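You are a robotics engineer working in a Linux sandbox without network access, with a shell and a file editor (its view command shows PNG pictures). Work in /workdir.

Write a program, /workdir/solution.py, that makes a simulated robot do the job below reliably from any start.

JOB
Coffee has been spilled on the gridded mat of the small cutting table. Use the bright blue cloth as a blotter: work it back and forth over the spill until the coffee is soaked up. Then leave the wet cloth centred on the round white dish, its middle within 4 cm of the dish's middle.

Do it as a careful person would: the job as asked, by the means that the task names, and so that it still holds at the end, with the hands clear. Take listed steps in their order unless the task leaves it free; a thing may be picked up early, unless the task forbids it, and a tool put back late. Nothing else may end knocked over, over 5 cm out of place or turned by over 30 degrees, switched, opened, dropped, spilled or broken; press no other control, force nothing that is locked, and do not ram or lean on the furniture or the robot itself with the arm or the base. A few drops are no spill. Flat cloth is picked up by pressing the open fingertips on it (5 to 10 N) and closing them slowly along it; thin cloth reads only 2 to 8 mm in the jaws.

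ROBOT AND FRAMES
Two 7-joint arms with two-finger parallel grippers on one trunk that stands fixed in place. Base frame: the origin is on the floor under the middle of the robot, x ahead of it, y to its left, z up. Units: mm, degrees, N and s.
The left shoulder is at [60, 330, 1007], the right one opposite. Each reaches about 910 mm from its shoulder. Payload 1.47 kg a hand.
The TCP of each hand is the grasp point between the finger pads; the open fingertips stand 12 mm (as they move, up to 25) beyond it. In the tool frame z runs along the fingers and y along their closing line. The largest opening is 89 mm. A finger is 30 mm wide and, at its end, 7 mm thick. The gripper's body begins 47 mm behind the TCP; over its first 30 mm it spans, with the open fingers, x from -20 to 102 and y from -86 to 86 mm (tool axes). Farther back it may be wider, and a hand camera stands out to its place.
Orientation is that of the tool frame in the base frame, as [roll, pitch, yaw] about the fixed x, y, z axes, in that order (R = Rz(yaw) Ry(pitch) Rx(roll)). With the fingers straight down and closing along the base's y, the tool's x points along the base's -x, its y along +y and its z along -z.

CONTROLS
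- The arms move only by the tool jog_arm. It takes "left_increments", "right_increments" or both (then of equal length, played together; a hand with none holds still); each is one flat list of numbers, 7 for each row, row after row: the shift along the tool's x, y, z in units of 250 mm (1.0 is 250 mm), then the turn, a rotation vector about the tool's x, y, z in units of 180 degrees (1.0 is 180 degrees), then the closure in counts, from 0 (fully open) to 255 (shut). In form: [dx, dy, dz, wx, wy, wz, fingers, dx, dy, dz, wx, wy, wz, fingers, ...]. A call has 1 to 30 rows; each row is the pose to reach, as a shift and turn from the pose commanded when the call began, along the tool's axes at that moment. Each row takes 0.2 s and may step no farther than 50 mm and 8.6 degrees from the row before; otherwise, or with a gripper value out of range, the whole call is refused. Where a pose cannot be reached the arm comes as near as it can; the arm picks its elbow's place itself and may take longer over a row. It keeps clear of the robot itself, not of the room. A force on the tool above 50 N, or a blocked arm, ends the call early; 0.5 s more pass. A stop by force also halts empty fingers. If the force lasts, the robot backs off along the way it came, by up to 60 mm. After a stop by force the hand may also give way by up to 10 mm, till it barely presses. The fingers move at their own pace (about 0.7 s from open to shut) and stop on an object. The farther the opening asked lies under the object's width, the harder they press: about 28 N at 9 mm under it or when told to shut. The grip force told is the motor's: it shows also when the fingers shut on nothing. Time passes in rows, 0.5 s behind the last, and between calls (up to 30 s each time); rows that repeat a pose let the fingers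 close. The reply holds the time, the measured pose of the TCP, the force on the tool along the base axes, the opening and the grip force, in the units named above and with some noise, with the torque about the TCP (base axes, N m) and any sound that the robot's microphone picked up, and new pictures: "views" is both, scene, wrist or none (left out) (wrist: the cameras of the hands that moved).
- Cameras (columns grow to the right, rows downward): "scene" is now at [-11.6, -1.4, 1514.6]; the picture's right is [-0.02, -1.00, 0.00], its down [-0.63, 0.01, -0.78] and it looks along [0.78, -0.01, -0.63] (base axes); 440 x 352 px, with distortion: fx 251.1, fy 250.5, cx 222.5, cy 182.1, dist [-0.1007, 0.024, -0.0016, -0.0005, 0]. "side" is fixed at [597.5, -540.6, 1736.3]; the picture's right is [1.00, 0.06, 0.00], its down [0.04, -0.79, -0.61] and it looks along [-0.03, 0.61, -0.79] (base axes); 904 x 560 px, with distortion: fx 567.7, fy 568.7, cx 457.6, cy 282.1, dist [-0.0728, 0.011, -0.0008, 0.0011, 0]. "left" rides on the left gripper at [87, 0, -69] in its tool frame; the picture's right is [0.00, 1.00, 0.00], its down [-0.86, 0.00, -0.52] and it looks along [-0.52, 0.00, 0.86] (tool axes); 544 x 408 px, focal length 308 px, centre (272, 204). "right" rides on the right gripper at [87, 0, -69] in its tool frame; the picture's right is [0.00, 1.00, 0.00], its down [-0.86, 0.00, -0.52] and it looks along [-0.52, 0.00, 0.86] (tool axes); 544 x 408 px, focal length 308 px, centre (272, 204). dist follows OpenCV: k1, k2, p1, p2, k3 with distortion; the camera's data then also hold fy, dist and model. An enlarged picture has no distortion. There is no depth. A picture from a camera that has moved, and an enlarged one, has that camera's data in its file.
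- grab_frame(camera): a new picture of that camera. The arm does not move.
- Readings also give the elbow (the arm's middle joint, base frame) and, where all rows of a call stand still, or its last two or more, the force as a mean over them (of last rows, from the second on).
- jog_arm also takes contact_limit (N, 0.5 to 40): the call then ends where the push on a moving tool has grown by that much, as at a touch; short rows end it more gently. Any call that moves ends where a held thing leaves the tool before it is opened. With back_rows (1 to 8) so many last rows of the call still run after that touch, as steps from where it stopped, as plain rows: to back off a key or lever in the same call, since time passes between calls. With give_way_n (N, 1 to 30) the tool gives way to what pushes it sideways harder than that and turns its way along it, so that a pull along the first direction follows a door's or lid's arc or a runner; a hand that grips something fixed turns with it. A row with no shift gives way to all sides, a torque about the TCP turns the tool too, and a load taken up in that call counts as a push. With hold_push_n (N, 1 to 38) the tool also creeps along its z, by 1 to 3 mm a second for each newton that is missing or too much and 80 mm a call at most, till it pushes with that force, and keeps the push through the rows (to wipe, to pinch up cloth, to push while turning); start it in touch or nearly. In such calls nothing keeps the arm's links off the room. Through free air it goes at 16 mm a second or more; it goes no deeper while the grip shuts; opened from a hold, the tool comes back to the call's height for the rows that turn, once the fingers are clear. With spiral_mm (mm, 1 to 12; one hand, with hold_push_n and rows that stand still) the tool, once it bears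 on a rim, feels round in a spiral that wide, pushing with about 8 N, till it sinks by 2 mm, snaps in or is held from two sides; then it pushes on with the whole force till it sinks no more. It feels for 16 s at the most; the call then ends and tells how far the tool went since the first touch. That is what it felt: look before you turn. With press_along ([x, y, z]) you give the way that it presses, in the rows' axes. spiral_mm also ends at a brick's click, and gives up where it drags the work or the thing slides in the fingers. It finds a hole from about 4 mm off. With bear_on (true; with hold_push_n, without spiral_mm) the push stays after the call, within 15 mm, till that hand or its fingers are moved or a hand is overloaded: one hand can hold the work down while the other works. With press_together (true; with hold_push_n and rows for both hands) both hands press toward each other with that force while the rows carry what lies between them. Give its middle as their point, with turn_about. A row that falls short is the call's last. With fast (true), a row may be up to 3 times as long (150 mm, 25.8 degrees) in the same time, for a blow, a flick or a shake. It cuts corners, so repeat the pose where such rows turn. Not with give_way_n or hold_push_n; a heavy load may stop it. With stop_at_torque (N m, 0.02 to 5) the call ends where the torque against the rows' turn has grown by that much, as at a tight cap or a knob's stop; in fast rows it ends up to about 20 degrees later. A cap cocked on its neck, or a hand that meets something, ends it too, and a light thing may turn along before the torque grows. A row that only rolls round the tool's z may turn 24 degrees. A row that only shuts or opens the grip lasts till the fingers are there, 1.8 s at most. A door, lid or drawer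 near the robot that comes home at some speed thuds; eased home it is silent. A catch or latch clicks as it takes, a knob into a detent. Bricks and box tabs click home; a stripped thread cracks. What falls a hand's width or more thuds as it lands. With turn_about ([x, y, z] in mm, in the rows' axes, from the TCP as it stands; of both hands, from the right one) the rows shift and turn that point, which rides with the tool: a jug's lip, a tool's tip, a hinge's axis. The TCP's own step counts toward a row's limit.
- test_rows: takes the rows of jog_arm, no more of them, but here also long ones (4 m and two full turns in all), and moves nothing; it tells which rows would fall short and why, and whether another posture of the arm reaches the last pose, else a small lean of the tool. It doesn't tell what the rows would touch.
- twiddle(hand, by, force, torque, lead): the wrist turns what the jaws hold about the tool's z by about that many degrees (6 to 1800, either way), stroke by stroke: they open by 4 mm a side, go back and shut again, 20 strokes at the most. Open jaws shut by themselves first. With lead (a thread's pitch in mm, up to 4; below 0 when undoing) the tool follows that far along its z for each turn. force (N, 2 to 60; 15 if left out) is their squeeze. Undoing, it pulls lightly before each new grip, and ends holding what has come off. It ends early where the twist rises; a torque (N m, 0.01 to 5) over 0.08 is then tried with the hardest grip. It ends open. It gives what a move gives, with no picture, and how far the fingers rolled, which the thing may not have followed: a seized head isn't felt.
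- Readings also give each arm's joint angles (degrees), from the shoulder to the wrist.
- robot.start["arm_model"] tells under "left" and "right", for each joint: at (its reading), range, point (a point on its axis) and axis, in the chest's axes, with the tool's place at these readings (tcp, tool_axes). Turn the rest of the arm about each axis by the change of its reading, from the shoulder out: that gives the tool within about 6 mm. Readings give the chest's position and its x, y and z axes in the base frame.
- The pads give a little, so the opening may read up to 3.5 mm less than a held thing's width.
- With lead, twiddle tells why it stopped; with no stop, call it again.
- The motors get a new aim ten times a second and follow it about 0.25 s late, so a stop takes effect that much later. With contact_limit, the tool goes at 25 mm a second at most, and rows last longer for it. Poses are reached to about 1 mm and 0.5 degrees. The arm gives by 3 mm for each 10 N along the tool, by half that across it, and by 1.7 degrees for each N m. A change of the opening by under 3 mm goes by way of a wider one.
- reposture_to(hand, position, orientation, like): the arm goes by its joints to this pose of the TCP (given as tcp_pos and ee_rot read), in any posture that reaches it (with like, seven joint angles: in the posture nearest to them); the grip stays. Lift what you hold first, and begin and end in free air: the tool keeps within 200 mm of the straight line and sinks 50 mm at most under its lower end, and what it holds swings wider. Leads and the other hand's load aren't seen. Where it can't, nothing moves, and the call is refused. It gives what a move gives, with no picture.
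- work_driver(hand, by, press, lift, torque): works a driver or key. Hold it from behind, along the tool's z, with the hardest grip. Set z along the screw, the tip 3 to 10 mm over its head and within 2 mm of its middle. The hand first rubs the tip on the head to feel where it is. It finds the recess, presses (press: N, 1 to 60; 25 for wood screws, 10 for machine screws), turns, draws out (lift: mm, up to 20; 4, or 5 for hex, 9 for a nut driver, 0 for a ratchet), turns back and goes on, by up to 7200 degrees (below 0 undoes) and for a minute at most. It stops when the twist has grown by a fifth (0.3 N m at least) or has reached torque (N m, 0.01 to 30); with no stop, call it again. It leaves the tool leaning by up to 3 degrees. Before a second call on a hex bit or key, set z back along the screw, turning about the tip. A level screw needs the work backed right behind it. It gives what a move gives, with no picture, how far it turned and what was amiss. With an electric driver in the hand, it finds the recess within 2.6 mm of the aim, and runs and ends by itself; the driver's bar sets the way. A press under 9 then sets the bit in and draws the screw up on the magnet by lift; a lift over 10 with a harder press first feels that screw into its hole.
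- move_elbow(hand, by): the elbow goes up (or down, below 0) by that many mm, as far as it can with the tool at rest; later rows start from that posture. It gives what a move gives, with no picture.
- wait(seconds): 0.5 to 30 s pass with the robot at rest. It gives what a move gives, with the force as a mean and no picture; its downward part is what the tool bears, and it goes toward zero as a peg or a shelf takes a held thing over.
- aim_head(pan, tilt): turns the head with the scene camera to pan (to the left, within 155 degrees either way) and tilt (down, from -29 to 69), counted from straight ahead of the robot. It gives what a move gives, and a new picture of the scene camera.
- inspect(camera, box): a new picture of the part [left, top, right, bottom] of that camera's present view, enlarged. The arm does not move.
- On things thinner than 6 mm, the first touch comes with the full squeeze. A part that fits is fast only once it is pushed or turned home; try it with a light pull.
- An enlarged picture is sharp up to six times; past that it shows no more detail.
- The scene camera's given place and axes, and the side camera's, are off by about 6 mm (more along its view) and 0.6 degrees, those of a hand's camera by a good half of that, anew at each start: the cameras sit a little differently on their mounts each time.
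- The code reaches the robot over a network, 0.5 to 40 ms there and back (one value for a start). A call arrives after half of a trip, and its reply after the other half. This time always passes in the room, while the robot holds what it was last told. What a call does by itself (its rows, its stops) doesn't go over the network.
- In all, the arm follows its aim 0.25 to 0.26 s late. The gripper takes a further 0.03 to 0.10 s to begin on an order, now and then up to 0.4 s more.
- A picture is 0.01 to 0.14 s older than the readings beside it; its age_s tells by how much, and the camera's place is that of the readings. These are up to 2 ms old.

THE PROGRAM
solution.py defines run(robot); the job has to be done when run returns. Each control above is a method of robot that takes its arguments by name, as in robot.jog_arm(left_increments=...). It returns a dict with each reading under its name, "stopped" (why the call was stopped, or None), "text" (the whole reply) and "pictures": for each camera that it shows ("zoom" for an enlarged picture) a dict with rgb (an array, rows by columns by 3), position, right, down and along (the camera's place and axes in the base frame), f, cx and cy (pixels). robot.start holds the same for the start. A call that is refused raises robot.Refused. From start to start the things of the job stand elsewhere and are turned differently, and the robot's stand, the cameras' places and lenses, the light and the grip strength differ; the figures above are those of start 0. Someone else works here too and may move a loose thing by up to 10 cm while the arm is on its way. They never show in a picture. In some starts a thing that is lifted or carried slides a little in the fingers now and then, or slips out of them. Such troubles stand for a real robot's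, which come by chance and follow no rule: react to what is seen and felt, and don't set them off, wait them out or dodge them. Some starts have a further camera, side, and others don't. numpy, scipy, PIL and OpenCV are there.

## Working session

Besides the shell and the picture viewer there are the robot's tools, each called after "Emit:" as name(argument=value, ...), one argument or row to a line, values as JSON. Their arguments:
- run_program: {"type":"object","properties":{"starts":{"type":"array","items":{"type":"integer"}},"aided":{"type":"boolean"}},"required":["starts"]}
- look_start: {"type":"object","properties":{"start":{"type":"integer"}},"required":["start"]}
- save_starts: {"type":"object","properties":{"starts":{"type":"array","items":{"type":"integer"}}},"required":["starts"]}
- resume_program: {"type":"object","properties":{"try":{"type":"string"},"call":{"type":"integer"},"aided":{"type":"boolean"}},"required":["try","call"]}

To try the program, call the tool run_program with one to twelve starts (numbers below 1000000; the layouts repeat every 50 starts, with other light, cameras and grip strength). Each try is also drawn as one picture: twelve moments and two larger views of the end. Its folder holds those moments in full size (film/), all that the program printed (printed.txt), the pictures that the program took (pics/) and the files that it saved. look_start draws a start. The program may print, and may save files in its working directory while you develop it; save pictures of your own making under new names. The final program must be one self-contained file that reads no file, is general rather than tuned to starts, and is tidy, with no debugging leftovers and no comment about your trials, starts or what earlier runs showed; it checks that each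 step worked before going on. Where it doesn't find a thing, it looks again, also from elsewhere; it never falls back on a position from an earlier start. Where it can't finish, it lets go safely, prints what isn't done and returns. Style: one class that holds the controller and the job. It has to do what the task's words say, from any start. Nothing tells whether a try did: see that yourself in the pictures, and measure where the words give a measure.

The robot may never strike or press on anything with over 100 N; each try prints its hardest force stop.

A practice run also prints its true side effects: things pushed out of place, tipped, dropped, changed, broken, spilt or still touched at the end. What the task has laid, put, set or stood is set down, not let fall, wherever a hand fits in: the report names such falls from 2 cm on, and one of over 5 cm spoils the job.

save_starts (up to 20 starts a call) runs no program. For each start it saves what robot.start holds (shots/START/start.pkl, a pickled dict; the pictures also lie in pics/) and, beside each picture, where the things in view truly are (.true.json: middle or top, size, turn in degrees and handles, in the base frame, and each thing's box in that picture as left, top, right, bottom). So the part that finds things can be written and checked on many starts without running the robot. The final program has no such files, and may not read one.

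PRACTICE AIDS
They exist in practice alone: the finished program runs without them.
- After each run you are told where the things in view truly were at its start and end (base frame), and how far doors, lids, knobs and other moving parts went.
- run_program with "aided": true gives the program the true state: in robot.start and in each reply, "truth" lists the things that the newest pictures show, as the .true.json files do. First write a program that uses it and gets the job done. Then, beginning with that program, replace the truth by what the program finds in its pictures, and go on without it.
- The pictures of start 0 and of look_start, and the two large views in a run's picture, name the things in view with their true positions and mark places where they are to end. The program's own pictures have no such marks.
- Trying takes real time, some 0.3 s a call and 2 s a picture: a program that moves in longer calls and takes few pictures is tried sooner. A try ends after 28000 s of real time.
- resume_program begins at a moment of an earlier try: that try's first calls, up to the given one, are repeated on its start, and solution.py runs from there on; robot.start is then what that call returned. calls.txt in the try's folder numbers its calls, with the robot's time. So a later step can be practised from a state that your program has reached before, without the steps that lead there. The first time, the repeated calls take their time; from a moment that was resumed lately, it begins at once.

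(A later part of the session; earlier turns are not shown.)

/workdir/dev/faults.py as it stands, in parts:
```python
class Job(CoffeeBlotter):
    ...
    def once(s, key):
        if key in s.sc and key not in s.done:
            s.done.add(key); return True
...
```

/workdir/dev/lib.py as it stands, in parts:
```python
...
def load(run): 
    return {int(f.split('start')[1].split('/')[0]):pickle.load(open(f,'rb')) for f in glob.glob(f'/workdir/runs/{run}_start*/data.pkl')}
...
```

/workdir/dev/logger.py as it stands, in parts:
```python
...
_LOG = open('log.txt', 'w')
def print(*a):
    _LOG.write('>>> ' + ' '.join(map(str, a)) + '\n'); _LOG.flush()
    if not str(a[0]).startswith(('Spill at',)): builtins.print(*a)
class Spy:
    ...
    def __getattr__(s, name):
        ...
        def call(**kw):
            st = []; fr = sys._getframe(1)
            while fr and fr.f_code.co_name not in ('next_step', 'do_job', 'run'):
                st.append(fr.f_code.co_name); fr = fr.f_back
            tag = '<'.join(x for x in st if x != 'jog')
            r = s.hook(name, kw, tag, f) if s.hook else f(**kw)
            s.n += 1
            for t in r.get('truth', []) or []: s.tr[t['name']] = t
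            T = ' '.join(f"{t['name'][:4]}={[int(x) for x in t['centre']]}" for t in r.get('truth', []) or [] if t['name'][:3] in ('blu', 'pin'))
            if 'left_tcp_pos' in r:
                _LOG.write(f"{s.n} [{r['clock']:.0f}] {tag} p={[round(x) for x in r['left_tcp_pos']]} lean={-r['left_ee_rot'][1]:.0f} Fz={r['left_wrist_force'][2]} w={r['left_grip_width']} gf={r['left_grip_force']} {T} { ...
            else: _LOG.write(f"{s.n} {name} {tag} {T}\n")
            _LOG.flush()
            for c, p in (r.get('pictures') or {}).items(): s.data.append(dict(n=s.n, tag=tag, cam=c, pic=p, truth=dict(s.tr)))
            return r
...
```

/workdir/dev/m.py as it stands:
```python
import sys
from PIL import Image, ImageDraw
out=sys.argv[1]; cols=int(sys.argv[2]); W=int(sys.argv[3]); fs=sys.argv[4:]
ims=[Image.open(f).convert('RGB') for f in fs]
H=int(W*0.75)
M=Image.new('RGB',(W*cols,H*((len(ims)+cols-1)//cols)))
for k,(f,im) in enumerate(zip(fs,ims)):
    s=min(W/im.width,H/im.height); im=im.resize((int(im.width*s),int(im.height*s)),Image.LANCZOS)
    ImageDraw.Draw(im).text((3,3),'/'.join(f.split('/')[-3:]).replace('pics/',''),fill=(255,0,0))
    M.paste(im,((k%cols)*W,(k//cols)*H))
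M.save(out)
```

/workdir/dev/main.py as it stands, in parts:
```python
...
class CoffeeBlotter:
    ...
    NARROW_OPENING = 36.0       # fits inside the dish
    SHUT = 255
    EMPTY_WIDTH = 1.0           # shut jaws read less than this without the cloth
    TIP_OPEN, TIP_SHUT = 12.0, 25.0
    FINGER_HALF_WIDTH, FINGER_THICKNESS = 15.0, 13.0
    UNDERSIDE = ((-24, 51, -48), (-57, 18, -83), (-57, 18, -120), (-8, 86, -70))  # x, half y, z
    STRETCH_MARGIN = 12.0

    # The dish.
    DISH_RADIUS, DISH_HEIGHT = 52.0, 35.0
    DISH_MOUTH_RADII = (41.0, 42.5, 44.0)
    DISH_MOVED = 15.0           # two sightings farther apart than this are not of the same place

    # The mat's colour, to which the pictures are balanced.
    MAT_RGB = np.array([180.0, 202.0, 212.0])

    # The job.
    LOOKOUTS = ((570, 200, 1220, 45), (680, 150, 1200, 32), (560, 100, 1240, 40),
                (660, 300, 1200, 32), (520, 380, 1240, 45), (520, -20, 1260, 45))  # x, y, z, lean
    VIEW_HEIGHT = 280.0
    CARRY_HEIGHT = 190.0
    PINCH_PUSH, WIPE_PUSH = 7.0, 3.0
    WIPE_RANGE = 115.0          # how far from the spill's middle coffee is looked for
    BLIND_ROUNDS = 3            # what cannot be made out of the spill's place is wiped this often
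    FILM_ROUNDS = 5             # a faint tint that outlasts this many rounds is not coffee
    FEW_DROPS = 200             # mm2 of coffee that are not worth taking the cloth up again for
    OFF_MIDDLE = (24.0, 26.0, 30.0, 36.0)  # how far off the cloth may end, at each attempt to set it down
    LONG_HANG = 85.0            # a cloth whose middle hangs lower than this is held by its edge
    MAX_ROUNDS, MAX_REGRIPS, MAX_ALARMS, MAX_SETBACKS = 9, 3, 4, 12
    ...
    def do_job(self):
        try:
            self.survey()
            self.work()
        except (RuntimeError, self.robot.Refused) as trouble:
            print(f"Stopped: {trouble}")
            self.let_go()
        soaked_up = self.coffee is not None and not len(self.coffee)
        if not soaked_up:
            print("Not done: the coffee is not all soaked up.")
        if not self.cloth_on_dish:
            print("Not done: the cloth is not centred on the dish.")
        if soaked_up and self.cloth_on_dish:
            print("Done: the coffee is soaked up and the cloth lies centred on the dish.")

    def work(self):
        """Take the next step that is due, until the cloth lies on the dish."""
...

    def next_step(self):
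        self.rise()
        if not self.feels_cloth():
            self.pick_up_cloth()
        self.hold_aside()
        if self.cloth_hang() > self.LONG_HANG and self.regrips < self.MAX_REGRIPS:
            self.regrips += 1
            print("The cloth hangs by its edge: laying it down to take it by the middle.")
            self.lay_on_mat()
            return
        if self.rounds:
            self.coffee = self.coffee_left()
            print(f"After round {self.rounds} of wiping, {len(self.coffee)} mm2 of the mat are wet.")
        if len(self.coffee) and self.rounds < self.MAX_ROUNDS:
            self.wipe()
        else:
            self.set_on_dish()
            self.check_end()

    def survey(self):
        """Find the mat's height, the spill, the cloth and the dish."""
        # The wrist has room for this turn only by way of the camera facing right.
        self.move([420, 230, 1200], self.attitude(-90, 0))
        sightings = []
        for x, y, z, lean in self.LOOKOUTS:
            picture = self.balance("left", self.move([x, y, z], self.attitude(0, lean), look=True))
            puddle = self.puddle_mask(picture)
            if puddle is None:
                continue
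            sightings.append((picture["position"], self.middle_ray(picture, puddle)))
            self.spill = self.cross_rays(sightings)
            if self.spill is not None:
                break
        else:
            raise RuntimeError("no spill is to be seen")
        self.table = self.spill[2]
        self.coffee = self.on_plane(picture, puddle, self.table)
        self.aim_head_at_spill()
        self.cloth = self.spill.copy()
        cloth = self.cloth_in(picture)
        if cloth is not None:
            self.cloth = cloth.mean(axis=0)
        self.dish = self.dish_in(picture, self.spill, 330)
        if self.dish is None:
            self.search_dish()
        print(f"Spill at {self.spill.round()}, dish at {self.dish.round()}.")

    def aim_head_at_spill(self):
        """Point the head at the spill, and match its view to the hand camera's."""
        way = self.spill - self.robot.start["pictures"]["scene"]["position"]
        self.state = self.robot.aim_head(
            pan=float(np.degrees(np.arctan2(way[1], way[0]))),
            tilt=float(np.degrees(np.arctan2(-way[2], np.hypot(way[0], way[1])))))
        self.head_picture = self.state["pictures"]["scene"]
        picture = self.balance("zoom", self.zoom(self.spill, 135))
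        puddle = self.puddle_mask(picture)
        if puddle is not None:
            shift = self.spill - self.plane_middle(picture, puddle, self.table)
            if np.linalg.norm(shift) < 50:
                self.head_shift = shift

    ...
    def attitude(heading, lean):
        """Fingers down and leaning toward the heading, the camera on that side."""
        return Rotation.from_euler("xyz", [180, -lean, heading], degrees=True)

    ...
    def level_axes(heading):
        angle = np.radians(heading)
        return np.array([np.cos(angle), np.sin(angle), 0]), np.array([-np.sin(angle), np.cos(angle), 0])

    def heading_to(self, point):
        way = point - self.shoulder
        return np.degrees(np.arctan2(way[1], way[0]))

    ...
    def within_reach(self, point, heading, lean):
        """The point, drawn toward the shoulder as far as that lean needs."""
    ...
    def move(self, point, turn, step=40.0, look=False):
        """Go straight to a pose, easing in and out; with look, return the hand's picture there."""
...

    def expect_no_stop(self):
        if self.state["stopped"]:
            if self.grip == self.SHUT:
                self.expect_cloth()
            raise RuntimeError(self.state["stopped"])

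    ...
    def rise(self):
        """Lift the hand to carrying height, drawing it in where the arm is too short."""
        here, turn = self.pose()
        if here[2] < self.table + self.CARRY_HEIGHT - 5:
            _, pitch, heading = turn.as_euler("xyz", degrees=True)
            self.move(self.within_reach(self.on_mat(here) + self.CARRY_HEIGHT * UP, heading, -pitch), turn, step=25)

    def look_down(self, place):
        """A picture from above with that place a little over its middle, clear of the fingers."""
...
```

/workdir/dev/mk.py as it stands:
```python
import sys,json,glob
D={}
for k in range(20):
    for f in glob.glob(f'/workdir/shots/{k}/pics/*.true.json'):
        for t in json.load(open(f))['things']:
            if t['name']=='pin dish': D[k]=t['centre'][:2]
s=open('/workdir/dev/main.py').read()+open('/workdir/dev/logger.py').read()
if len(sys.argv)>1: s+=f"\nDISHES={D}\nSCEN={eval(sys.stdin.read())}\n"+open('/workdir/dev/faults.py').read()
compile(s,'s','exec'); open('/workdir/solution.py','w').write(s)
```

```bash
cd /workdir; python3 - <<'E'
s=open('dev/main.py').read()
def rep(a,b):
    global s
    assert s.count(a)==1,(a,s.count(a))
    s=s.replace(a,b)
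rep('''        try:
            self.survey()
            self.work()
''','''        try:
            self.work()
''')
rep('''    def next_step(self):
        self.rise()
''','''    def next_step(self):
        if self.dish is None:
            self.survey()
        self.rise()
''')
rep('''        # The wrist has room for this turn only by way of the camera facing right.
        self.move([420, 230, 1200], self.attitude(-90, 0))
        sightings = []
''','''        self.take_posture()
        sightings = []
''')
rep('''    def aim_head_at_spill(self):
''','''    def take_posture(self):
        """Go to the first lookout, with the elbow out of the head's view and room for the wrist to turn."""
        *position, lean = self.LOOKOUTS[0]
        try:
            self.state = self.robot.reposture_to(hand="left", position=position, orientation=[180, -lean, 0],
                                                 like=list(self.POSTURE))
        except self.robot.Refused:
            self.move(self.TURNING_PLACE, self.attitude(-90, 0))
        self.expect_no_stop()

    def aim_head_at_spill(self):
''')
rep('''    VIEW_HEIGHT = 280.0
''','''    POSTURE = (12, -19, 5, 114, -16, 42, 25)    # joint angles at the first lookout
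    TURNING_PLACE = (420, 230, 1200)            # free air, away from the other hand
    VIEW_HEIGHT = 280.0
''')
open('dev/main.py','w').write(s)
E
cat dev/faults.py
python3 - <<'E'
import pickle,glob,numpy as np
R=[]
for f in glob.glob('/workdir/shots/*/start.pkl'):
    k=int(f.split('/')[3]); s=pickle.load(open(f,'rb'))
    R.append((round(float(np.linalg.norm(np.array(s['left_tcp_pos'])[:2]-np.array(s['right_tcp_pos'])[:2]))),k,s['left_tcp_pos'],s['right_tcp_pos']))
for r in sorted(R)[:8]: print(r)
E
```

```text
class Job(CoffeeBlotter):
    def __init__(s, spy):
        super().__init__(spy); s.spy = spy; s.count = {}; spy.hook = s.hook; s.done = set()
        d = [t['centre'] for t in spy.start['truth'] if t['name'] == 'pin dish'][0]
        s.layout = min(DISHES, key=lambda k: np.hypot(DISHES[k][0] - d[0], DISHES[k][1] - d[1]))
        s.sc = SCEN.get(s.layout, {}); print('scenario', s.layout, s.sc)
    def once(s, key):
        if key in s.sc and key not in s.done:
            s.done.add(key); return True
    def hook(s, name, kw, tag, f):
        n = s.count[tag] = s.count.get(tag, 0) + 1
        for t, k, frac in s.sc.get('drop', []):
            if tag == t and n == k:
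                rows = np.array(kw['left_increments']).reshape(-1, 7); rows[int(frac * len(rows)):, 6] = 190
                f(**{**kw, 'left_increments': rows.ravel().tolist()}); print('(dropped)')
                return s.spy.r.jog_arm(left_increments=[0, 0, 0, 0, 0, 0, 255] * 3, **({'views': kw['views']} if 'views' in kw else {}))
        for t, k, d in s.sc.get('dishmem', []):
            if tag == t and n == k: s.dish = s.dish + [*d, 0]; print('(dish memory shifted)')
        return f(**kw)
    def plan_pinch(s, picture, cloth):
        if s.once('corner'):
            p = cloth.mean(axis=0) + [*s.sc['corner'], 0]; h = s.heading_to(p)
            if s.sc.get('noregrip'): s.regrips = 99
            return p, h, s.least_lean(p + 20 * UP, h, 10, 54), 89.0
        return super().plan_pinch(picture, cloth)
    def search_cloth(s):
        picture, cloth = super().search_cloth()
        if s.once('clothmem'):
            d = np.array([*s.sc['clothmem'], 0.0]); s.cloth = s.cloth + d
            return {**picture, 'position': picture['position'] + d}, cloth + d
        return picture, cloth
    def set_on_dish(s):
        if s.once('off'):
            s.sight_dish(); true = s.dish; s.dish = true + [*s.sc['off'], 0]; a = s.alarms; s.alarms = 99
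            s.sight_dish = lambda: None
            try: super().set_on_dish()
            finally:
                del s.sight_dish; s.alarms = a
                if not s.sc.get('keep'): s.dish = true
        else: super().set_on_dish()
    def shift_dish(s, d):
        h = s.heading_to(s.dish); along, across = s.level_axes(h); d = np.array([*d, 0.0])
        rim = s.dish + 47 * across * (-1); turn = s.upright_for([rim + 190 * UP, rim + d + 190 * UP], 10)
        s.move(rim + 190 * UP, turn); s.set_opening(40); s.move(rim + 40 * UP, turn, step=20); s.set_opening(0, 8)
        s.move(rim + 42 * UP + d, turn, step=10); s.set_opening(40, 4); s.rise(); s.set_opening(89); print('(dish moved)')
    def work(s):
        if 'movedish' in s.sc: s.shift_dish(s.sc['movedish'])
        if 'movecloth' in s.sc:
            s.set_opening(89); picture, cloth = s.search_cloth(); p = cloth.mean(axis=0) + [*s.sc.get('at', (0, 0)), 0]; h = s.heading_to(p); d = np.array([*s.sc['movecloth'], 0.0])
            turn = s.attitude(h, max(s.least_lean(q + 20 * UP, h, 10, 60) or 50 for q in (p, p + d)))
            s.move(s.within_reach(p + 100 * UP, h, -turn.as_euler('xyz', degrees=True)[1]), turn); s.move(p + 40 * UP, turn); s.feel_to(p, 3)
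            here = s.pose()[0]; s.press([here + d * t for t in np.r_[[0] * 4, np.linspace(0, 1, 24)]], 5); s.rise(); print('(cloth moved)')
        super().work()
    def blind(s, key):
        n = s.count[key] = s.count.get(key, 0) + 1
        a, b = s.sc.get(key, (0, 0)); return a < n <= b
    def puddle_mask(s, p): return None if s.blind('nopuddle') else super().puddle_mask(p)
    def dish_in(s, *a, **k): return None if s.blind('nodish') else super().dish_in(*a, **k)
    def cloth_in(s, *a, **k): return None if s.blind('nocloth') else super().cloth_in(*a, **k)
(247, 352, [370.5, 126.8, 1192.6], [372.6, -120.4, 1139.6])
(248, 1018, [352.7, 170.5, 1138.0], [384.3, -75.3, 1125.6])
(249, 1167, [371.5, 124.1, 1135.2], [371.4, -124.6, 1125.7])
(254, 311, [361.7, 150.2, 1140.6], [377.8, -102.8, 1179.1])
(255, 1005, [356.2, 162.2, 1186.4], [380.9, -91.4, 1180.3])
(255, 1214, [343.4, 188.4, 1198.0], [386.4, -63.1, 1149.7])
(257, 1110, [353.4, 168.7, 1149.4], [381.9, -87.0, 1111.9])
(259, 10, [358.9, 156.1, 1127.6], [377.9, -101.9, 1205.5])
```

```bash
cd /workdir; python3 - <<'E'
s=open('dev/faults.py').read()
s=s.replace('''    def work(s):
        if 'movedish' in s.sc''','''    def survey(s):
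        super().survey()
        if 'movedish' in s.sc''').replace("        super().work()\n","")
s=s.replace('''        n = s.count[tag] = s.count.get(tag, 0) + 1
''','''        n = s.count[tag] = s.count.get(tag, 0) + 1
        if name == 'reposture_to' and s.once('refuse'): raise s.robot.Refused('(injected)')
''')
open('dev/faults.py','w').write(s)
E
python3 dev/mk.py f <<'E'
{14:{'nodish':(0,3),'nocloth':(0,2),'refuse':1}, 18:{'refuse':1}, 17:{'nopuddle':(0,7)}, 5:{'nodish':(0,10)}}
E
```

```text
(no output)
```

Emit:
run_program(
  starts=[514,352,1018,1167,1005,1814],
  aided=true,
)

```text
start 514: the program ran to its end; ended at 132 s after 64 calls; force stops 0; side effects: none; picture: runs/029_start514/film.png
truly, at the start (base frame, mm): blue batik piece middle [925.0, 260.0, 903.0]; pin dish middle [628.0, 403.0, 919.0], turned 172.0 degrees
truly, at the end (base frame, mm): blue batik piece middle [625.0, 403.0, 934.0]; pin dish middle [628.0, 403.0, 919.0], turned 172.0 degrees
scenario 14 {'nodish': (0, 3), 'nocloth': (0, 2), 'refuse': 1}
Trying again: the arm fell short of its aim
After round 1 of wiping, 2023 mm2 of the mat are wet.
After round 2 of wiping, 0 mm2 of the mat are wet.
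The cloth's middle lies 2 mm from the dish's.
Done: the coffee is soaked up and the cloth lies centred on the dish.

start 352: the program ran to its end; ended at 139 s after 70 calls; force stops 0; side effects: none; picture: runs/029_start352/film.png
truly, at the start (base frame, mm): blue batik piece middle [925.0, 160.0, 903.0]; pin dish middle [772.0, 306.0, 919.0], turned 17.0 degrees
truly, at the end (base frame, mm): blue batik piece middle [787.0, 307.0, 929.0]; pin dish middle [772.0, 306.0, 919.0], turned 17.0 degrees
scenario 2 {}
After round 1 of wiping, 2109 mm2 of the mat are wet.
After round 2 of wiping, 159 mm2 of the mat are wet.
After round 3 of wiping, 0 mm2 of the mat are wet.
The cloth's middle lies 17 mm from the dish's.
Done: the coffee is soaked up and the cloth lies centred on the dish.

start 1018: the program ran to its end; ended at 123 s after 56 calls; force stops 0; side effects: none; picture: runs/029_start1018/film.png
truly, at the start (base frame, mm): blue batik piece middle [875.0, 260.0, 903.0]; pin dish middle [605.0, 356.0, 919.0], turned 47.0 degrees
truly, at the end (base frame, mm): blue batik piece middle [601.0, 357.0, 931.0]; pin dish middle [605.0, 356.0, 919.0], turned 47.0 degrees
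scenario 18 {'refuse': 1}
After round 1 of wiping, 900 mm2 of the mat are wet.
After round 2 of wiping, 0 mm2 of the mat are wet.
The cloth's middle lies 5 mm from the dish's.
Done: the coffee is soaked up and the cloth lies centred on the dish.

start 1167: the program ran to its end; ended at 162 s after 78 calls; force stops 0; side effects: none; picture: runs/029_start1167/film.png
truly, at the start (base frame, mm): blue batik piece middle [925.0, 160.0, 903.0]; pin dish middle [634.0, 291.0, 919.0], turned -133.0 degrees
truly, at the end (base frame, mm): blue batik piece middle [644.0, 291.0, 929.0]; pin dish middle [634.0, 291.0, 919.0], turned -133.0 degrees
scenario 17 {'nopuddle': (0, 7)}
Trying again: no spill is to be seen
After round 1 of wiping, 2114 mm2 of the mat are wet.
After round 2 of wiping, 47 mm2 of the mat are wet.
After round 3 of wiping, 0 mm2 of the mat are wet.
The cloth's middle lies 8 mm from the dish's.
Done: the coffee is soaked up and the cloth lies centred on the dish.

start 1005: the program ran to its end; ended at 149 s after 72 calls; force stops 0; side effects: none; picture: runs/029_start1005/film.png
truly, at the start (base frame, mm): blue batik piece middle [825.0, 210.0, 903.0]; pin dish middle [658.0, 363.0, 919.0], turned 141.0 degrees
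truly, at the end (base frame, mm): blue batik piece middle [655.0, 356.0, 932.0]; pin dish middle [658.0, 363.0, 919.0], turned 141.0 degrees
scenario 5 {'nodish': (0, 10)}
Trying again: the arm fell short of its aim
After round 1 of wiping, 2974 mm2 of the mat are wet.
After round 2 of wiping, 0 mm2 of the mat are wet.
The cloth's middle lies 9 mm from the dish's.
Done: the coffee is soaked up and the cloth lies centred on the dish.

start 1814: the program ran to its end; ended at 130 s after 64 calls; force stops 0; side effects: none; picture: runs/029_start1814/film.png
truly, at the start (base frame, mm): blue batik piece middle [925.0, 260.0, 903.0]; pin dish middle [628.0, 403.0, 919.0], turned 172.0 degrees
truly, at the end (base frame, mm): blue batik piece middle [620.0, 401.0, 934.0]; pin dish middle [628.0, 403.0, 919.0], turned 172.0 degrees
scenario 14 {'nodish': (0, 3), 'nocloth': (0, 2), 'refuse': 1}
After round 1 of wiping, 1013 mm2 of the mat are wet.
After round 2 of wiping, 0 mm2 of the mat are wet.
The cloth's middle lies 7 mm from the dish's.
Done: the coffee is soaked up and the cloth lies centred on the dish.
```

```bash
cd /workdir; head -24 runs/029_start1005/log.txt | cut -c1-200; head -12 runs/029_start514/log.txt | cut -c1-200
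```

```text
>>> scenario 5 {'nodish': (0, 10)}
1 [4] take_posture<survey<survey p=[570, 200, 1220] lean=45 Fz=0.2 w=89.0 gf=0.1 blue=[825, 210, 903] pin =[658, 363, 919]  
2 [5] move<survey<survey p=[570, 200, 1220] lean=45 Fz=-0.4 w=89.0 gf=0.0 blue=[825, 210, 903] pin =[658, 363, 919]  
3 [7] move<survey<survey p=[680, 150, 1200] lean=32 Fz=-0.7 w=89.0 gf=0.0 blue=[825, 210, 903] pin =[658, 363, 919]  
4 [8] aim_head_at_spill<survey<survey p=[680, 150, 1200] lean=32 Fz=-0.4 w=89.0 gf=0.0 blue=[825, 210, 903] pin =[658, 363, 919]  
5 inspect zoom<aim_head_at_spill<survey<survey blue=[825, 210, 903] pin =[658, 363, 919]
6 [14] move<look_down<search_dish<survey<survey p=[508, 185, 1178] lean=30 Fz=-0.1 w=89.0 gf=0.1 blue=[825, 210, 903] pin =[658, 363, 919]  
7 [15] move<look_down<search_dish<survey<survey p=[508, 185, 1180] lean=30 Fz=-0.5 w=89.0 gf=0.0 blue=[825, 210, 903] pin =[658, 363, 919]  
8 [17] move<look_down<search_dish<survey<survey p=[704, 178, 1180] lean=30 Fz=0.6 w=89.0 gf=0.2 blue=[825, 210, 903] pin =[658, 363, 919]  
9 [19] move<look_down<search_dish<survey<survey p=[622, 333, 1183] lean=30 Fz=0.8 w=89.0 gf=0.0 blue=[825, 210, 903] pin =[658, 363, 919]  
10 [23] move<look_down<search_dish<survey<survey p=[636, -14, 1178] lean=30 Fz=0.2 w=89.0 gf=0.0 blue=[825, 210, 903] pin =[658, 363, 919]  
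11 [27] move<look_down<search_dish<survey<survey p=[444, 336, 1179] lean=30 Fz=-0.4 w=89.0 gf=0.1 blue=[825, 210, 903] pin =[658, 363, 919]  
12 [30] move<look_down<search_dish<survey<survey p=[474, 10, 1179] lean=31 Fz=-3.0 w=87.4 gf=0.1 blue=[825, 210, 903] pin =[658, 363, 919]  
13 [34] move<look_down<search_dish<survey<survey p=[752, 183, 1188] lean=40 Fz=0.3 w=88.9 gf=0.1 blue=[825, 210, 903] pin =[658, 363, 919]  
>>> Trying again: the arm fell short of its aim
14 [36] take_posture<survey<survey p=[570, 200, 1220] lean=45 Fz=0.9 w=88.9 gf=0.1 blue=[825, 210, 903] pin =[658, 363, 919]  
15 [37] move<survey<survey p=[570, 200, 1220] lean=45 Fz=-0.2 w=88.9 gf=0.1 blue=[825, 210, 903] pin =[658, 363, 919]  
16 [38] move<survey<survey p=[682, 149, 1203] lean=32 Fz=0.2 w=88.9 gf=0.0 blue=[825, 210, 903] pin =[658, 363, 919]  
17 [40] aim_head_at_spill<survey<survey p=[682, 149, 1203] lean=32 Fz=0.2 w=88.9 gf=0.0 blue=[825, 210, 903] pin =[658, 363, 919]  
18 inspect zoom<aim_head_at_spill<survey<survey blue=[825, 210, 903] pin =[658, 363, 919]
19 [43] move<look_down<search_dish<survey<survey p=[504, 188, 1178] lean=30 Fz=0.9 w=88.9 gf=0.1 blue=[825, 210, 903] pin =[658, 363, 919]  
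20 [44] move<look_down<search_dish<survey<survey p=[508, 184, 1180] lean=30 Fz=1.0 w=88.9 gf=0.1 blue=[825, 210, 903] pin =[658, 363, 919]  
>>> Spill at [603. 155. 900.], dish at [660. 366. 900.].
21 [49] move<look_down<search_cloth<search_cloth<pick_up_cloth p=[728, 230, 1181] lean=30 Fz=-0.1 w=88.9 gf=0.1 blue=[825, 210, 903] pin =[658, 363, 919]  
>>> scenario 14 {'nodish': (0, 3), 'nocloth': (0, 2), 'refuse': 1}
1 [3] move<take_posture<survey<survey p=[412, 257, 1174] lean=-0 Fz=0.1 w=88.8 gf=0.0 blue=[925, 260, 903] pin =[628, 403, 919]  
>>> Trying again: the arm fell short of its aim
2 [7] take_posture<survey<survey p=[570, 199, 1219] lean=45 Fz=-0.5 w=88.8 gf=0.1 blue=[925, 260, 903] pin =[628, 403, 919]  
3 [8] move<survey<survey p=[570, 200, 1220] lean=45 Fz=1.1 w=88.8 gf=0.1 blue=[925, 260, 903] pin =[628, 403, 919]  
4 [10] move<survey<survey p=[680, 150, 1200] lean=32 Fz=-0.2 w=88.8 gf=0.1 blue=[925, 260, 903] pin =[628, 403, 919]  
5 [11] aim_head_at_spill<survey<survey p=[680, 151, 1200] lean=32 Fz=0.2 w=88.8 gf=0.0 blue=[925, 260, 903] pin =[628, 403, 919]  
6 inspect zoom<aim_head_at_spill<survey<survey blue=[925, 260, 903] pin =[628, 403, 919]
7 [13] move<look_down<search_dish<survey<survey p=[603, 220, 1182] lean=30 Fz=-0.4 w=88.8 gf=0.1 blue=[925, 260, 903] pin =[628, 403, 919]  
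8 [14] move<look_down<search_dish<survey<survey p=[603, 219, 1183] lean=30 Fz=1.0 w=88.8 gf=0.0 blue=[925, 260, 903] pin =[628, 403, 919]  
9 [16] move<look_down<search_dish<survey<survey p=[772, 218, 1184] lean=34 Fz=-0.1 w=88.8 gf=0.1 blue=[925, 260, 903] pin =[628, 403, 919]  
10 [20] move<look_down<search_dish<survey<survey p=[721, 373, 1181] lean=30 Fz=0.3 w=88.8 gf=0.0 blue=[925, 260, 903] pin =[628, 403, 919]  
```

View /workdir/runs/029_start514/film.png

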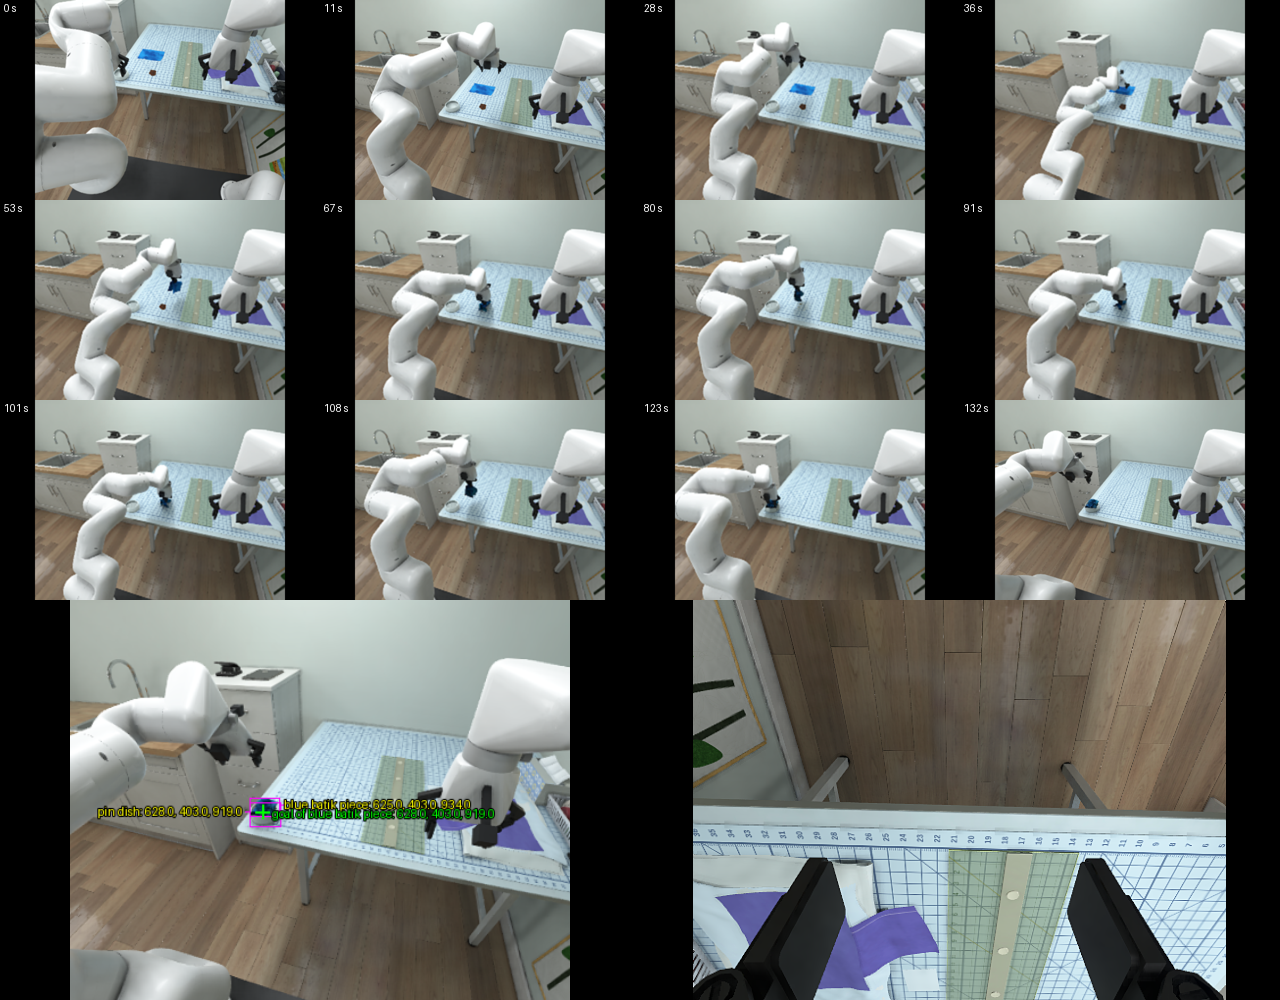

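```bash
cd /workdir; head -16 runs/029_start1005/calls.txt; ls runs/029_start1005/film runs/029_start1005/pics | head -60; python3 - <<'E'
s=open('dev/main.py').read()
s+='''

def run(robot):
    print(robot.start['text'])
    r=robot.grab_frame(camera='scene')
    r=robot.grab_frame(camera='side')
    j=CoffeeBlotter.__new__(CoffeeBlotter); j.robot=robot; j.state=robot.start; j.grip=0; j.table=900.; j.gains={'left':np.ones(3,np.float32)}
    j.shoulder=np.array([60,330,1007.]); j.arm_length=AL; j.hand_length=HL; j.wrist_offset=WO
    try: j.look_down(np.array([933,155,900.]))
    except RuntimeError as e: print(e)
    print(j.state['text'])
    r=robot.wait(seconds=1); print(r['left_tcp_pos'])
'''
import pickle,sys
sys.path.insert(0,'dev'); import main
class R: start=pickle.load(open('shots/1005/start.pkl','rb'))
j=main.CoffeeBlotter(R); print(j.arm_length,j.hand_length,j.wrist_offset)
import numpy as np
j.table=900.
place=np.array([933,155,900.]); h=j.heading_to(place); w=place-100*j.level_axes(h)[0]+280*main.UP; print(w,j.within_reach(w,h,30))
s+=f"\nAL,HL,WO={j.arm_length},{j.hand_length},{j.wrist_offset}\n"
open('solution.py','w').write(s)
E
```

```text
1 3.9 s reposture_to
2 4.8 s jog_arm
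3 6.8 s jog_arm
4 8.0 s aim_head
5 8.0 s inspect
6 13.9 s jog_arm
7 14.9 s jog_arm
8 17.2 s jog_arm
9 19.4 s jog_arm
10 22.9 s jog_arm
11 26.9 s jog_arm
12 30.5 s jog_arm
13 34.0 s jog_arm
14 35.7 s reposture_to
15 36.6 s jog_arm
16 38.5 s jog_arm
runs/029_start1005/film:
00_0s.png
01_8s.png
02_19s.png
03_34s.png
04_49s.png
05_69s.png
06_81s.png
07_95s.png
08_113s.png
09_125s.png
10_141s.png
11_149s.png

runs/029_start1005/pics:
000_left.json
000_left.png
000_right.json
000_right.png
000_scene.json
000_scene.png
000_side.json
000_side.png
002_left.json
002_left.png
003_left.json
003_left.png
005_scene.json
005_scene.png
006_zoom.json
006_zoom.png
007_left.json
007_left.png
009_left.json
009_left.png
010_left.json
010_left.png
011_left.json
011_left.png
013_left.json
013_left.png
014_left.json
014_left.png
016_left.json
016_left.png
017_left.json
017_left.png
020_left.json
020_left.png
021_left.json
021_left.png
022_scene.json
022_scene.png
023_zoom.json
023_zoom.png
024_left.json
024_left.png
025_left.json
025_left.png
026_left.json
648.8639524465052 246.78925999999998 76.099590197212
[ 834.95014762  174.65264479 1180.        ] [ 766.31525095  188.40949615 1180.        ]
```

Emit:
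resume_program(
  try="029_start1005",
  call=12,
  aided=true,
)

```text
start 1005: the program ran to its end; ended at 36 s after 4 calls; force stops 0; side effects: none; picture: runs/030_start1005/film.png
truly, at the start (base frame, mm): blue batik piece middle [825.0, 210.0, 903.0]; pin dish middle [658.0, 363.0, 919.0], turned 141.0 degrees
truly, at the end (base frame, mm): blue batik piece middle [825.0, 210.0, 903.0]; pin dish middle [658.0, 363.0, 919.0], turned 141.0 degrees; green quilting ruler middle [792.0, -100.0, 905.0], turned 178.0 degrees
clock: 30.4
left_tcp_pos: [473.5, 10.0, 1179.7]
left_ee_rot: [178.1, -31.1, -39.9]
left_wrist_force: [6.3, 22.2, -2.9]
left_moment: [-1.11, 0.16, -1.67]
left_grip_width: 87.5
left_grip_force: 0.1
left_joint angles: [23.1, -13.8, 11.4, 108.3, 8.8, 54.5, -8.7]
left_elbow: [35.0, 328.3, 1305.9]
right_tcp_pos: [382.2, -100.5, 1183.7]
right_ee_rot: [177.7, 0.9, 179.8]
right_wrist_force: [-7.1, -23.4, 3.0]
right_moment: [1.36, -0.46, 0.28]
right_grip_width: 85.0
right_grip_force: 0.1
right_joint angles: [43.7, -13.7, -7.4, 95.7, -0.5, 95.8, -143.3]
right_elbow: [50.4, -348.1, 1304.9]
left joints allow a turn about the tool's z of: [180.0, -210.0]
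chest position: [-0.1, -0.0, 1007.0]
chest axes: [[1.0, 0.0, 0.0], [0.0, 1.0, 0.0], [0.0, 0.0, 1.0]]
head pan, tilt: [13.1, 42.6]
the arm fell short of its aim
clock: 34.1
left_tcp_pos: [752.8, 182.7, 1187.7]
left_ee_rot: [-177.3, -40.3, -11.4]
left_wrist_force: [-0.1, 0.3, -0.6]
left_moment: [-0.01, 0.03, 0.0]
left_grip_width: 88.7
left_grip_force: 0.1
left_joint angles: [10.9, 19.0, 2.6, 73.9, -6.2, 47.1, 5.2]
left_elbow: [202.7, 300.3, 1265.6]
right_tcp_pos: [380.6, -91.4, 1180.2]
right_ee_rot: [-180.0, 0.0, 180.0]
right_wrist_force: [-0.4, 0.4, 0.3]
right_moment: [-0.02, 0.0, 0.02]
right_grip_width: 88.5
right_grip_force: 0.0
right_joint angles: [44.2, -11.3, -6.3, 93.5, -1.3, 97.7, -142.1]
right_elbow: [59.7, -336.8, 1306.9]
left joints allow a turn about the tool's z of: [190.0, -180.0]
chest position: [-0.1, -0.0, 1007.0]
chest axes: [[1.0, 0.0, 0.0], [0.0, 1.0, 0.0], [0.0, 0.0, 1.0]]
head pan, tilt: [13.1, 42.6]
[752.7, 182.7, 1187.9]
```

```bash
cd /workdir; ls runs/030_start1005/pics; python3 dev/m.py v.png 2 800 runs/030_start1005/pics/*side.png runs/030_start1005/pics/*scene.png; python3 - <<'E'
import json,glob
seen={}
for k in (2,14,5,0):
  for f in glob.glob(f'/workdir/shots/{k}/pics/*.true.json'):
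    for t in json.load(open(f))['things']:
        seen[(k,t['name'])]=(t.get('centre') or t.get('top'),t.get('size'))
for k,v in sorted(seen.items()): print(k,v)
E
```

```text
017_left.json
017_left.png
018_scene.json
018_scene.png
019_side.json
019_side.png
020_left.json
020_left.png
(0, 'blue batik piece') ([875.0, 210.0, 903.0], None)
(0, 'pin dish') ([674.0, 324.0, 919.0], [104.0, 104.0, 35.0])
(2, 'blue batik piece') ([925.0, 160.0, 903.0], None)
(2, 'pin dish') ([772.0, 306.0, 919.0], [104.0, 104.0, 35.0])
(5, 'blue batik piece') ([825.0, 210.0, 903.0], None)
(5, 'pin dish') ([658.0, 363.0, 919.0], [104.0, 104.0, 35.0])
(14, 'blue batik piece') ([925.0, 260.0, 903.0], None)
(14, 'pin dish') ([628.0, 403.0, 919.0], [104.0, 104.0, 35.0])
```

View /workdir/v.png

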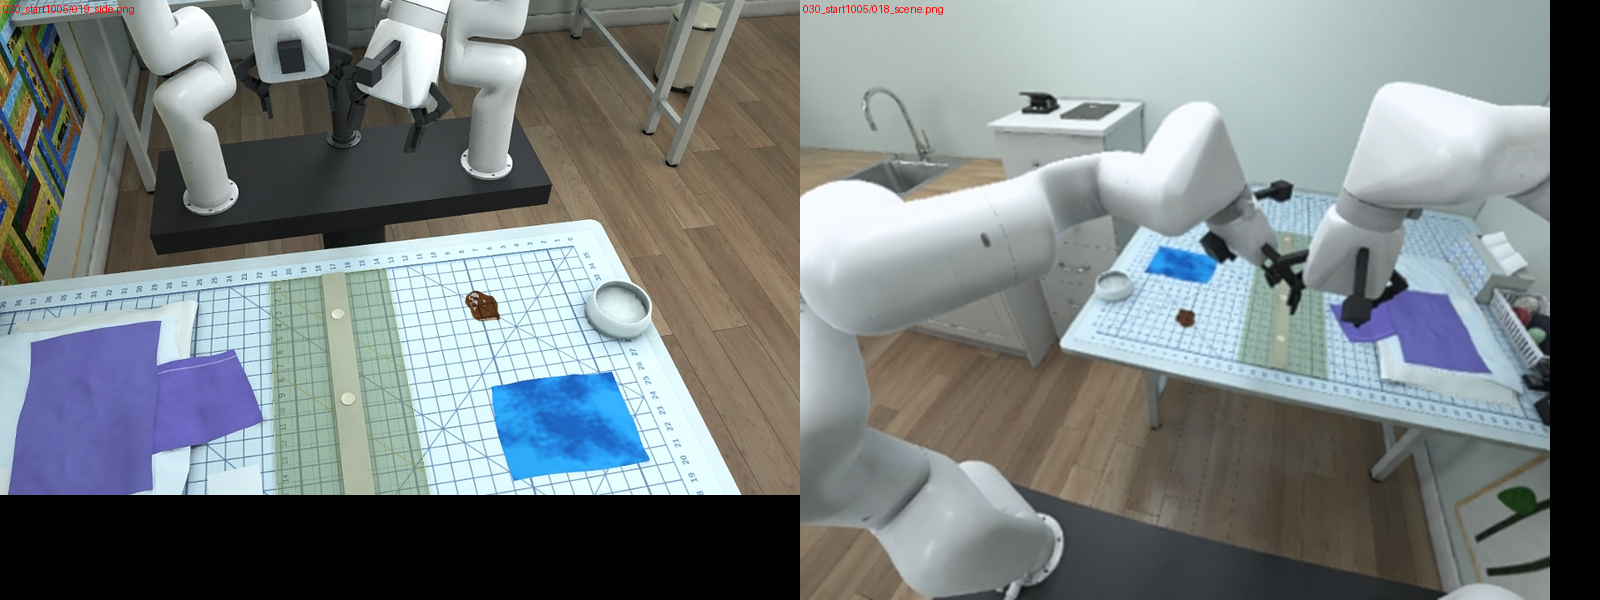

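```bash
cd /workdir; python3 - <<'E'
s=open('dev/main.py').read()
def rep(a,b):
    global s
    assert s.count(a)==1,(a,s.count(a))
    s=s.replace(a,b)
a=s.index('    def take_posture(self):'); b=s.index('    def aim_head_at_spill(self):')
s=s[:a]+'''    def take_posture(self):
        """Park the right arm; give the left its elbow out of the head's view and room for its wrist to turn."""
        self.reposture("right", *self.PARKED)
        if not self.reposture("left", *self.READY):
            self.move(self.TURNING_PLACE, self.attitude(-90, 0))

'''+s[b:]
rep('''    POSTURE = (12, -19, 5, 114, -16, 42, 25)    # joint angles at the first lookout
    TURNING_PLACE = (420, 230, 1200)            # free air, away from the other hand
''','')
rep('''    # The dish.
''','''    # Postures of the arms: position, orientation and joint angles.
    PARKED = ([380, -330, 1200], [180, 0, 145], [0, -17, 0, 97, 0, 100, -145])
    READY = ([570, 200, 1220], [180, -45, 0], [12, -19, 5, 114, -16, 42, 25])
    TURNING_PLACE = (420, 230, 1200)

    # The dish.
''')
rep('''    def expect_no_stop(self):
''','''    def reposture(self, hand, position, orientation, joints):
        """Go to a pose by the joints; tell whether the robot found a way there."""
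        try:
            self.state = self.robot.reposture_to(hand=hand, position=position, orientation=orientation, like=joints)
        except self.robot.Refused:
            return False
        self.expect_no_stop()
        return True

    def expect_no_stop(self):
''')
open('dev/main.py','w').write(s)
s=open('dev/logger.py').read()
s=s.replace("Fz={r['left_wrist_force'][2]}","Fz={r['left_wrist_force'][2]} Fxy={np.hypot(*r['left_wrist_force'][:2]):.0f} FR={np.linalg.norm(r['right_wrist_force']):.0f}")
s=s.replace("            _LOG.flush()\n            for c","            if name == 'reposture_to': _LOG.write(f\"   right {r['right_tcp_pos']} {r['right_joint angles']} {r['right_elbow']}\\n\")\n            _LOG.flush()\n            for c")
open('dev/logger.py','w').write(s)
E
python3 dev/mk.py f <<'E'
{14:{}, 2:{'nodish':(0,10)}, 17:{'nopuddle':(0,7)}, 5:{'nodish':(0,10)}, 3:{'nocloth':(1,10)}, 11:{'nocloth':(1,10),'nopuddle':(0,7)}}
E
python3 - <<'E'
import json,glob
for k in range(20):
  d={}
  for f in glob.glob(f'/workdir/shots/{k}/pics/*.true.json'):
    for t in json.load(open(f))['things']: d[t['name']]=t['centre'][:2]
  print(k,d.get('blue batik piece'),d.get('pin dish'))
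E
```

```text
0 [875.0, 210.0] [674.0, 324.0]
1 [875.0, 210.0] [731.0, 289.0]
2 [925.0, 160.0] [772.0, 306.0]
3 [875.0, 210.0] [662.0, 288.0]
4 [875.0, 160.0] [585.0, 247.0]
5 [825.0, 210.0] [658.0, 363.0]
6 [825.0, 160.0] [630.0, 249.0]
7 [875.0, 260.0] [663.0, 359.0]
8 [875.0, 210.0] [686.0, 360.0]
9 [925.0, 160.0] [758.0, 306.0]
10 [875.0, 210.0] [576.0, 328.0]
11 [875.0, 210.0] [672.0, 338.0]
12 [875.0, 210.0] [745.0, 261.0]
13 [875.0, 210.0] [598.0, 280.0]
14 [925.0, 260.0] [628.0, 403.0]
15 [875.0, 210.0] [571.0, 329.0]
16 [825.0, 260.0] [633.0, 349.0]
17 [925.0, 160.0] [634.0, 291.0]
18 [875.0, 260.0] [605.0, 356.0]
19 [875.0, 160.0] [625.0, 293.0]
```

```bash
cd /workdir; python3 dev/mk.py f <<'E'
{14:{'nopuddle':(0,7)}, 6:{'nodish':(0,10),'nopuddle':(0,7)}, 5:{'nodish':(0,10)}, 4:{'nocloth':(1,10)}}
E
```

```text
(no output)
```

Emit:
run_program(
  starts=[1414,514,1006,1005,1004,1014],
  aided=true,
)

```text
start 1414: the program ran to its end; ended at 153 s after 71 calls; force stops 0; side effects: none; picture: runs/031_start1414/film.png
truly, at the start (base frame, mm): blue batik piece middle [925.0, 260.0, 903.0]; pin dish middle [628.0, 403.0, 919.0], turned 172.0 degrees; small purple piece middle [795.0, -260.0, 913.0]; green quilting ruler middle [892.0, -50.0, 905.0], turned 178.0 degrees
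truly, at the end (base frame, mm): blue batik piece middle [620.0, 409.0, 932.0]; pin dish middle [628.0, 403.0, 919.0], turned 172.0 degrees
scenario 14 {'nopuddle': (0, 7)}
Trying again: no spill is to be seen
After round 1 of wiping, 88 mm2 of the mat are wet.
After round 2 of wiping, 0 mm2 of the mat are wet.
The cloth's middle lies 10 mm from the dish's.
Done: the coffee is soaked up and the cloth lies centred on the dish.

start 514: the program ran to its end; ended at 159 s after 80 calls; force stops 0; side effects: none; picture: runs/031_start514/film.png
truly, at the start (base frame, mm): blue batik piece middle [925.0, 260.0, 903.0]; pin dish middle [628.0, 403.0, 919.0], turned 172.0 degrees
truly, at the end (base frame, mm): blue batik piece middle [619.0, 415.0, 934.0]; pin dish middle [628.0, 403.0, 919.0], turned 172.0 degrees
scenario 14 {'nopuddle': (0, 7)}
Trying again: no spill is to be seen
After round 1 of wiping, 1848 mm2 of the mat are wet.
After round 2 of wiping, 96 mm2 of the mat are wet.
After round 3 of wiping, 0 mm2 of the mat are wet.
The cloth's middle lies 14 mm from the dish's.
Done: the coffee is soaked up and the cloth lies centred on the dish.

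start 1006: the program ran to its end; ended at 179 s after 82 calls; force stops 0; side effects: none; picture: runs/031_start1006/film.png
truly, at the start (base frame, mm): blue batik piece middle [825.0, 160.0, 903.0]; pin dish middle [630.0, 249.0, 919.0], turned -129.0 degrees
truly, at the end (base frame, mm): blue batik piece middle [625.0, 244.0, 934.0]; pin dish middle [630.0, 249.0, 919.0], turned -129.0 degrees; small purple piece middle [695.0, -360.0, 913.0]
scenario 6 {'nodish': (0, 10), 'nopuddle': (0, 7)}
Trying again: no spill is to be seen
Trying again: the dish is not to be seen
After round 1 of wiping, 2637 mm2 of the mat are wet.
After round 2 of wiping, 0 mm2 of the mat are wet.
The cloth's middle lies 5 mm from the dish's.
Done: the coffee is soaked up and the cloth lies centred on the dish.

start 1005: the program ran to its end; ended at 162 s after 73 calls; force stops 0; side effects: none; picture: runs/031_start1005/film.png
truly, at the start (base frame, mm): blue batik piece middle [825.0, 210.0, 903.0]; pin dish middle [658.0, 363.0, 919.0], turned 141.0 degrees
truly, at the end (base frame, mm): blue batik piece middle [657.0, 363.0, 932.0]; pin dish middle [658.0, 363.0, 919.0], turned 141.0 degrees; small purple piece middle [695.0, -309.0, 913.0]; large purple piece middle [695.0, -456.0, 927.0]
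scenario 5 {'nodish': (0, 10)}
Trying again: the dish is not to be seen
After round 1 of wiping, 3208 mm2 of the mat are wet.
After round 2 of wiping, 0 mm2 of the mat are wet.
The cloth's middle lies 1 mm from the dish's.
Done: the coffee is soaked up and the cloth lies centred on the dish.

start 1004: the program ran to its end; ended at 144 s after 66 calls; force stops 0; side effects: none; picture: runs/031_start1004/film.png
truly, at the start (base frame, mm): blue batik piece middle [875.0, 160.0, 903.0]; pin dish middle [585.0, 247.0, 919.0], turned 166.0 degrees
truly, at the end (base frame, mm): blue batik piece middle [578.0, 245.0, 932.0]; pin dish middle [585.0, 247.0, 919.0], turned 166.0 degrees
scenario 4 {'nocloth': (1, 10)}
Trying again: the cloth is not to be seen
After round 1 of wiping, 414 mm2 of the mat are wet.
After round 2 of wiping, 0 mm2 of the mat are wet.
The cloth's middle lies 10 mm from the dish's.
Done: the coffee is soaked up and the cloth lies centred on the dish.

start 1014: the program ran to its end; ended at 137 s after 67 calls; force stops 0; side effects: none; picture: runs/031_start1014/film.png
truly, at the start (base frame, mm): blue batik piece middle [925.0, 260.0, 903.0]; pin dish middle [628.0, 403.0, 919.0], turned 172.0 degrees
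truly, at the end (base frame, mm): blue batik piece middle [617.0, 409.0, 931.0]; pin dish middle [628.0, 403.0, 919.0], turned 172.0 degrees
scenario 14 {'nopuddle': (0, 7)}
Trying again: no spill is to be seen
After round 1 of wiping, 2690 mm2 of the mat are wet.
After round 2 of wiping, 0 mm2 of the mat are wet.
The cloth's middle lies 20 mm from the dish's.
Done: the coffee is soaked up and the cloth lies centred on the dish.
```

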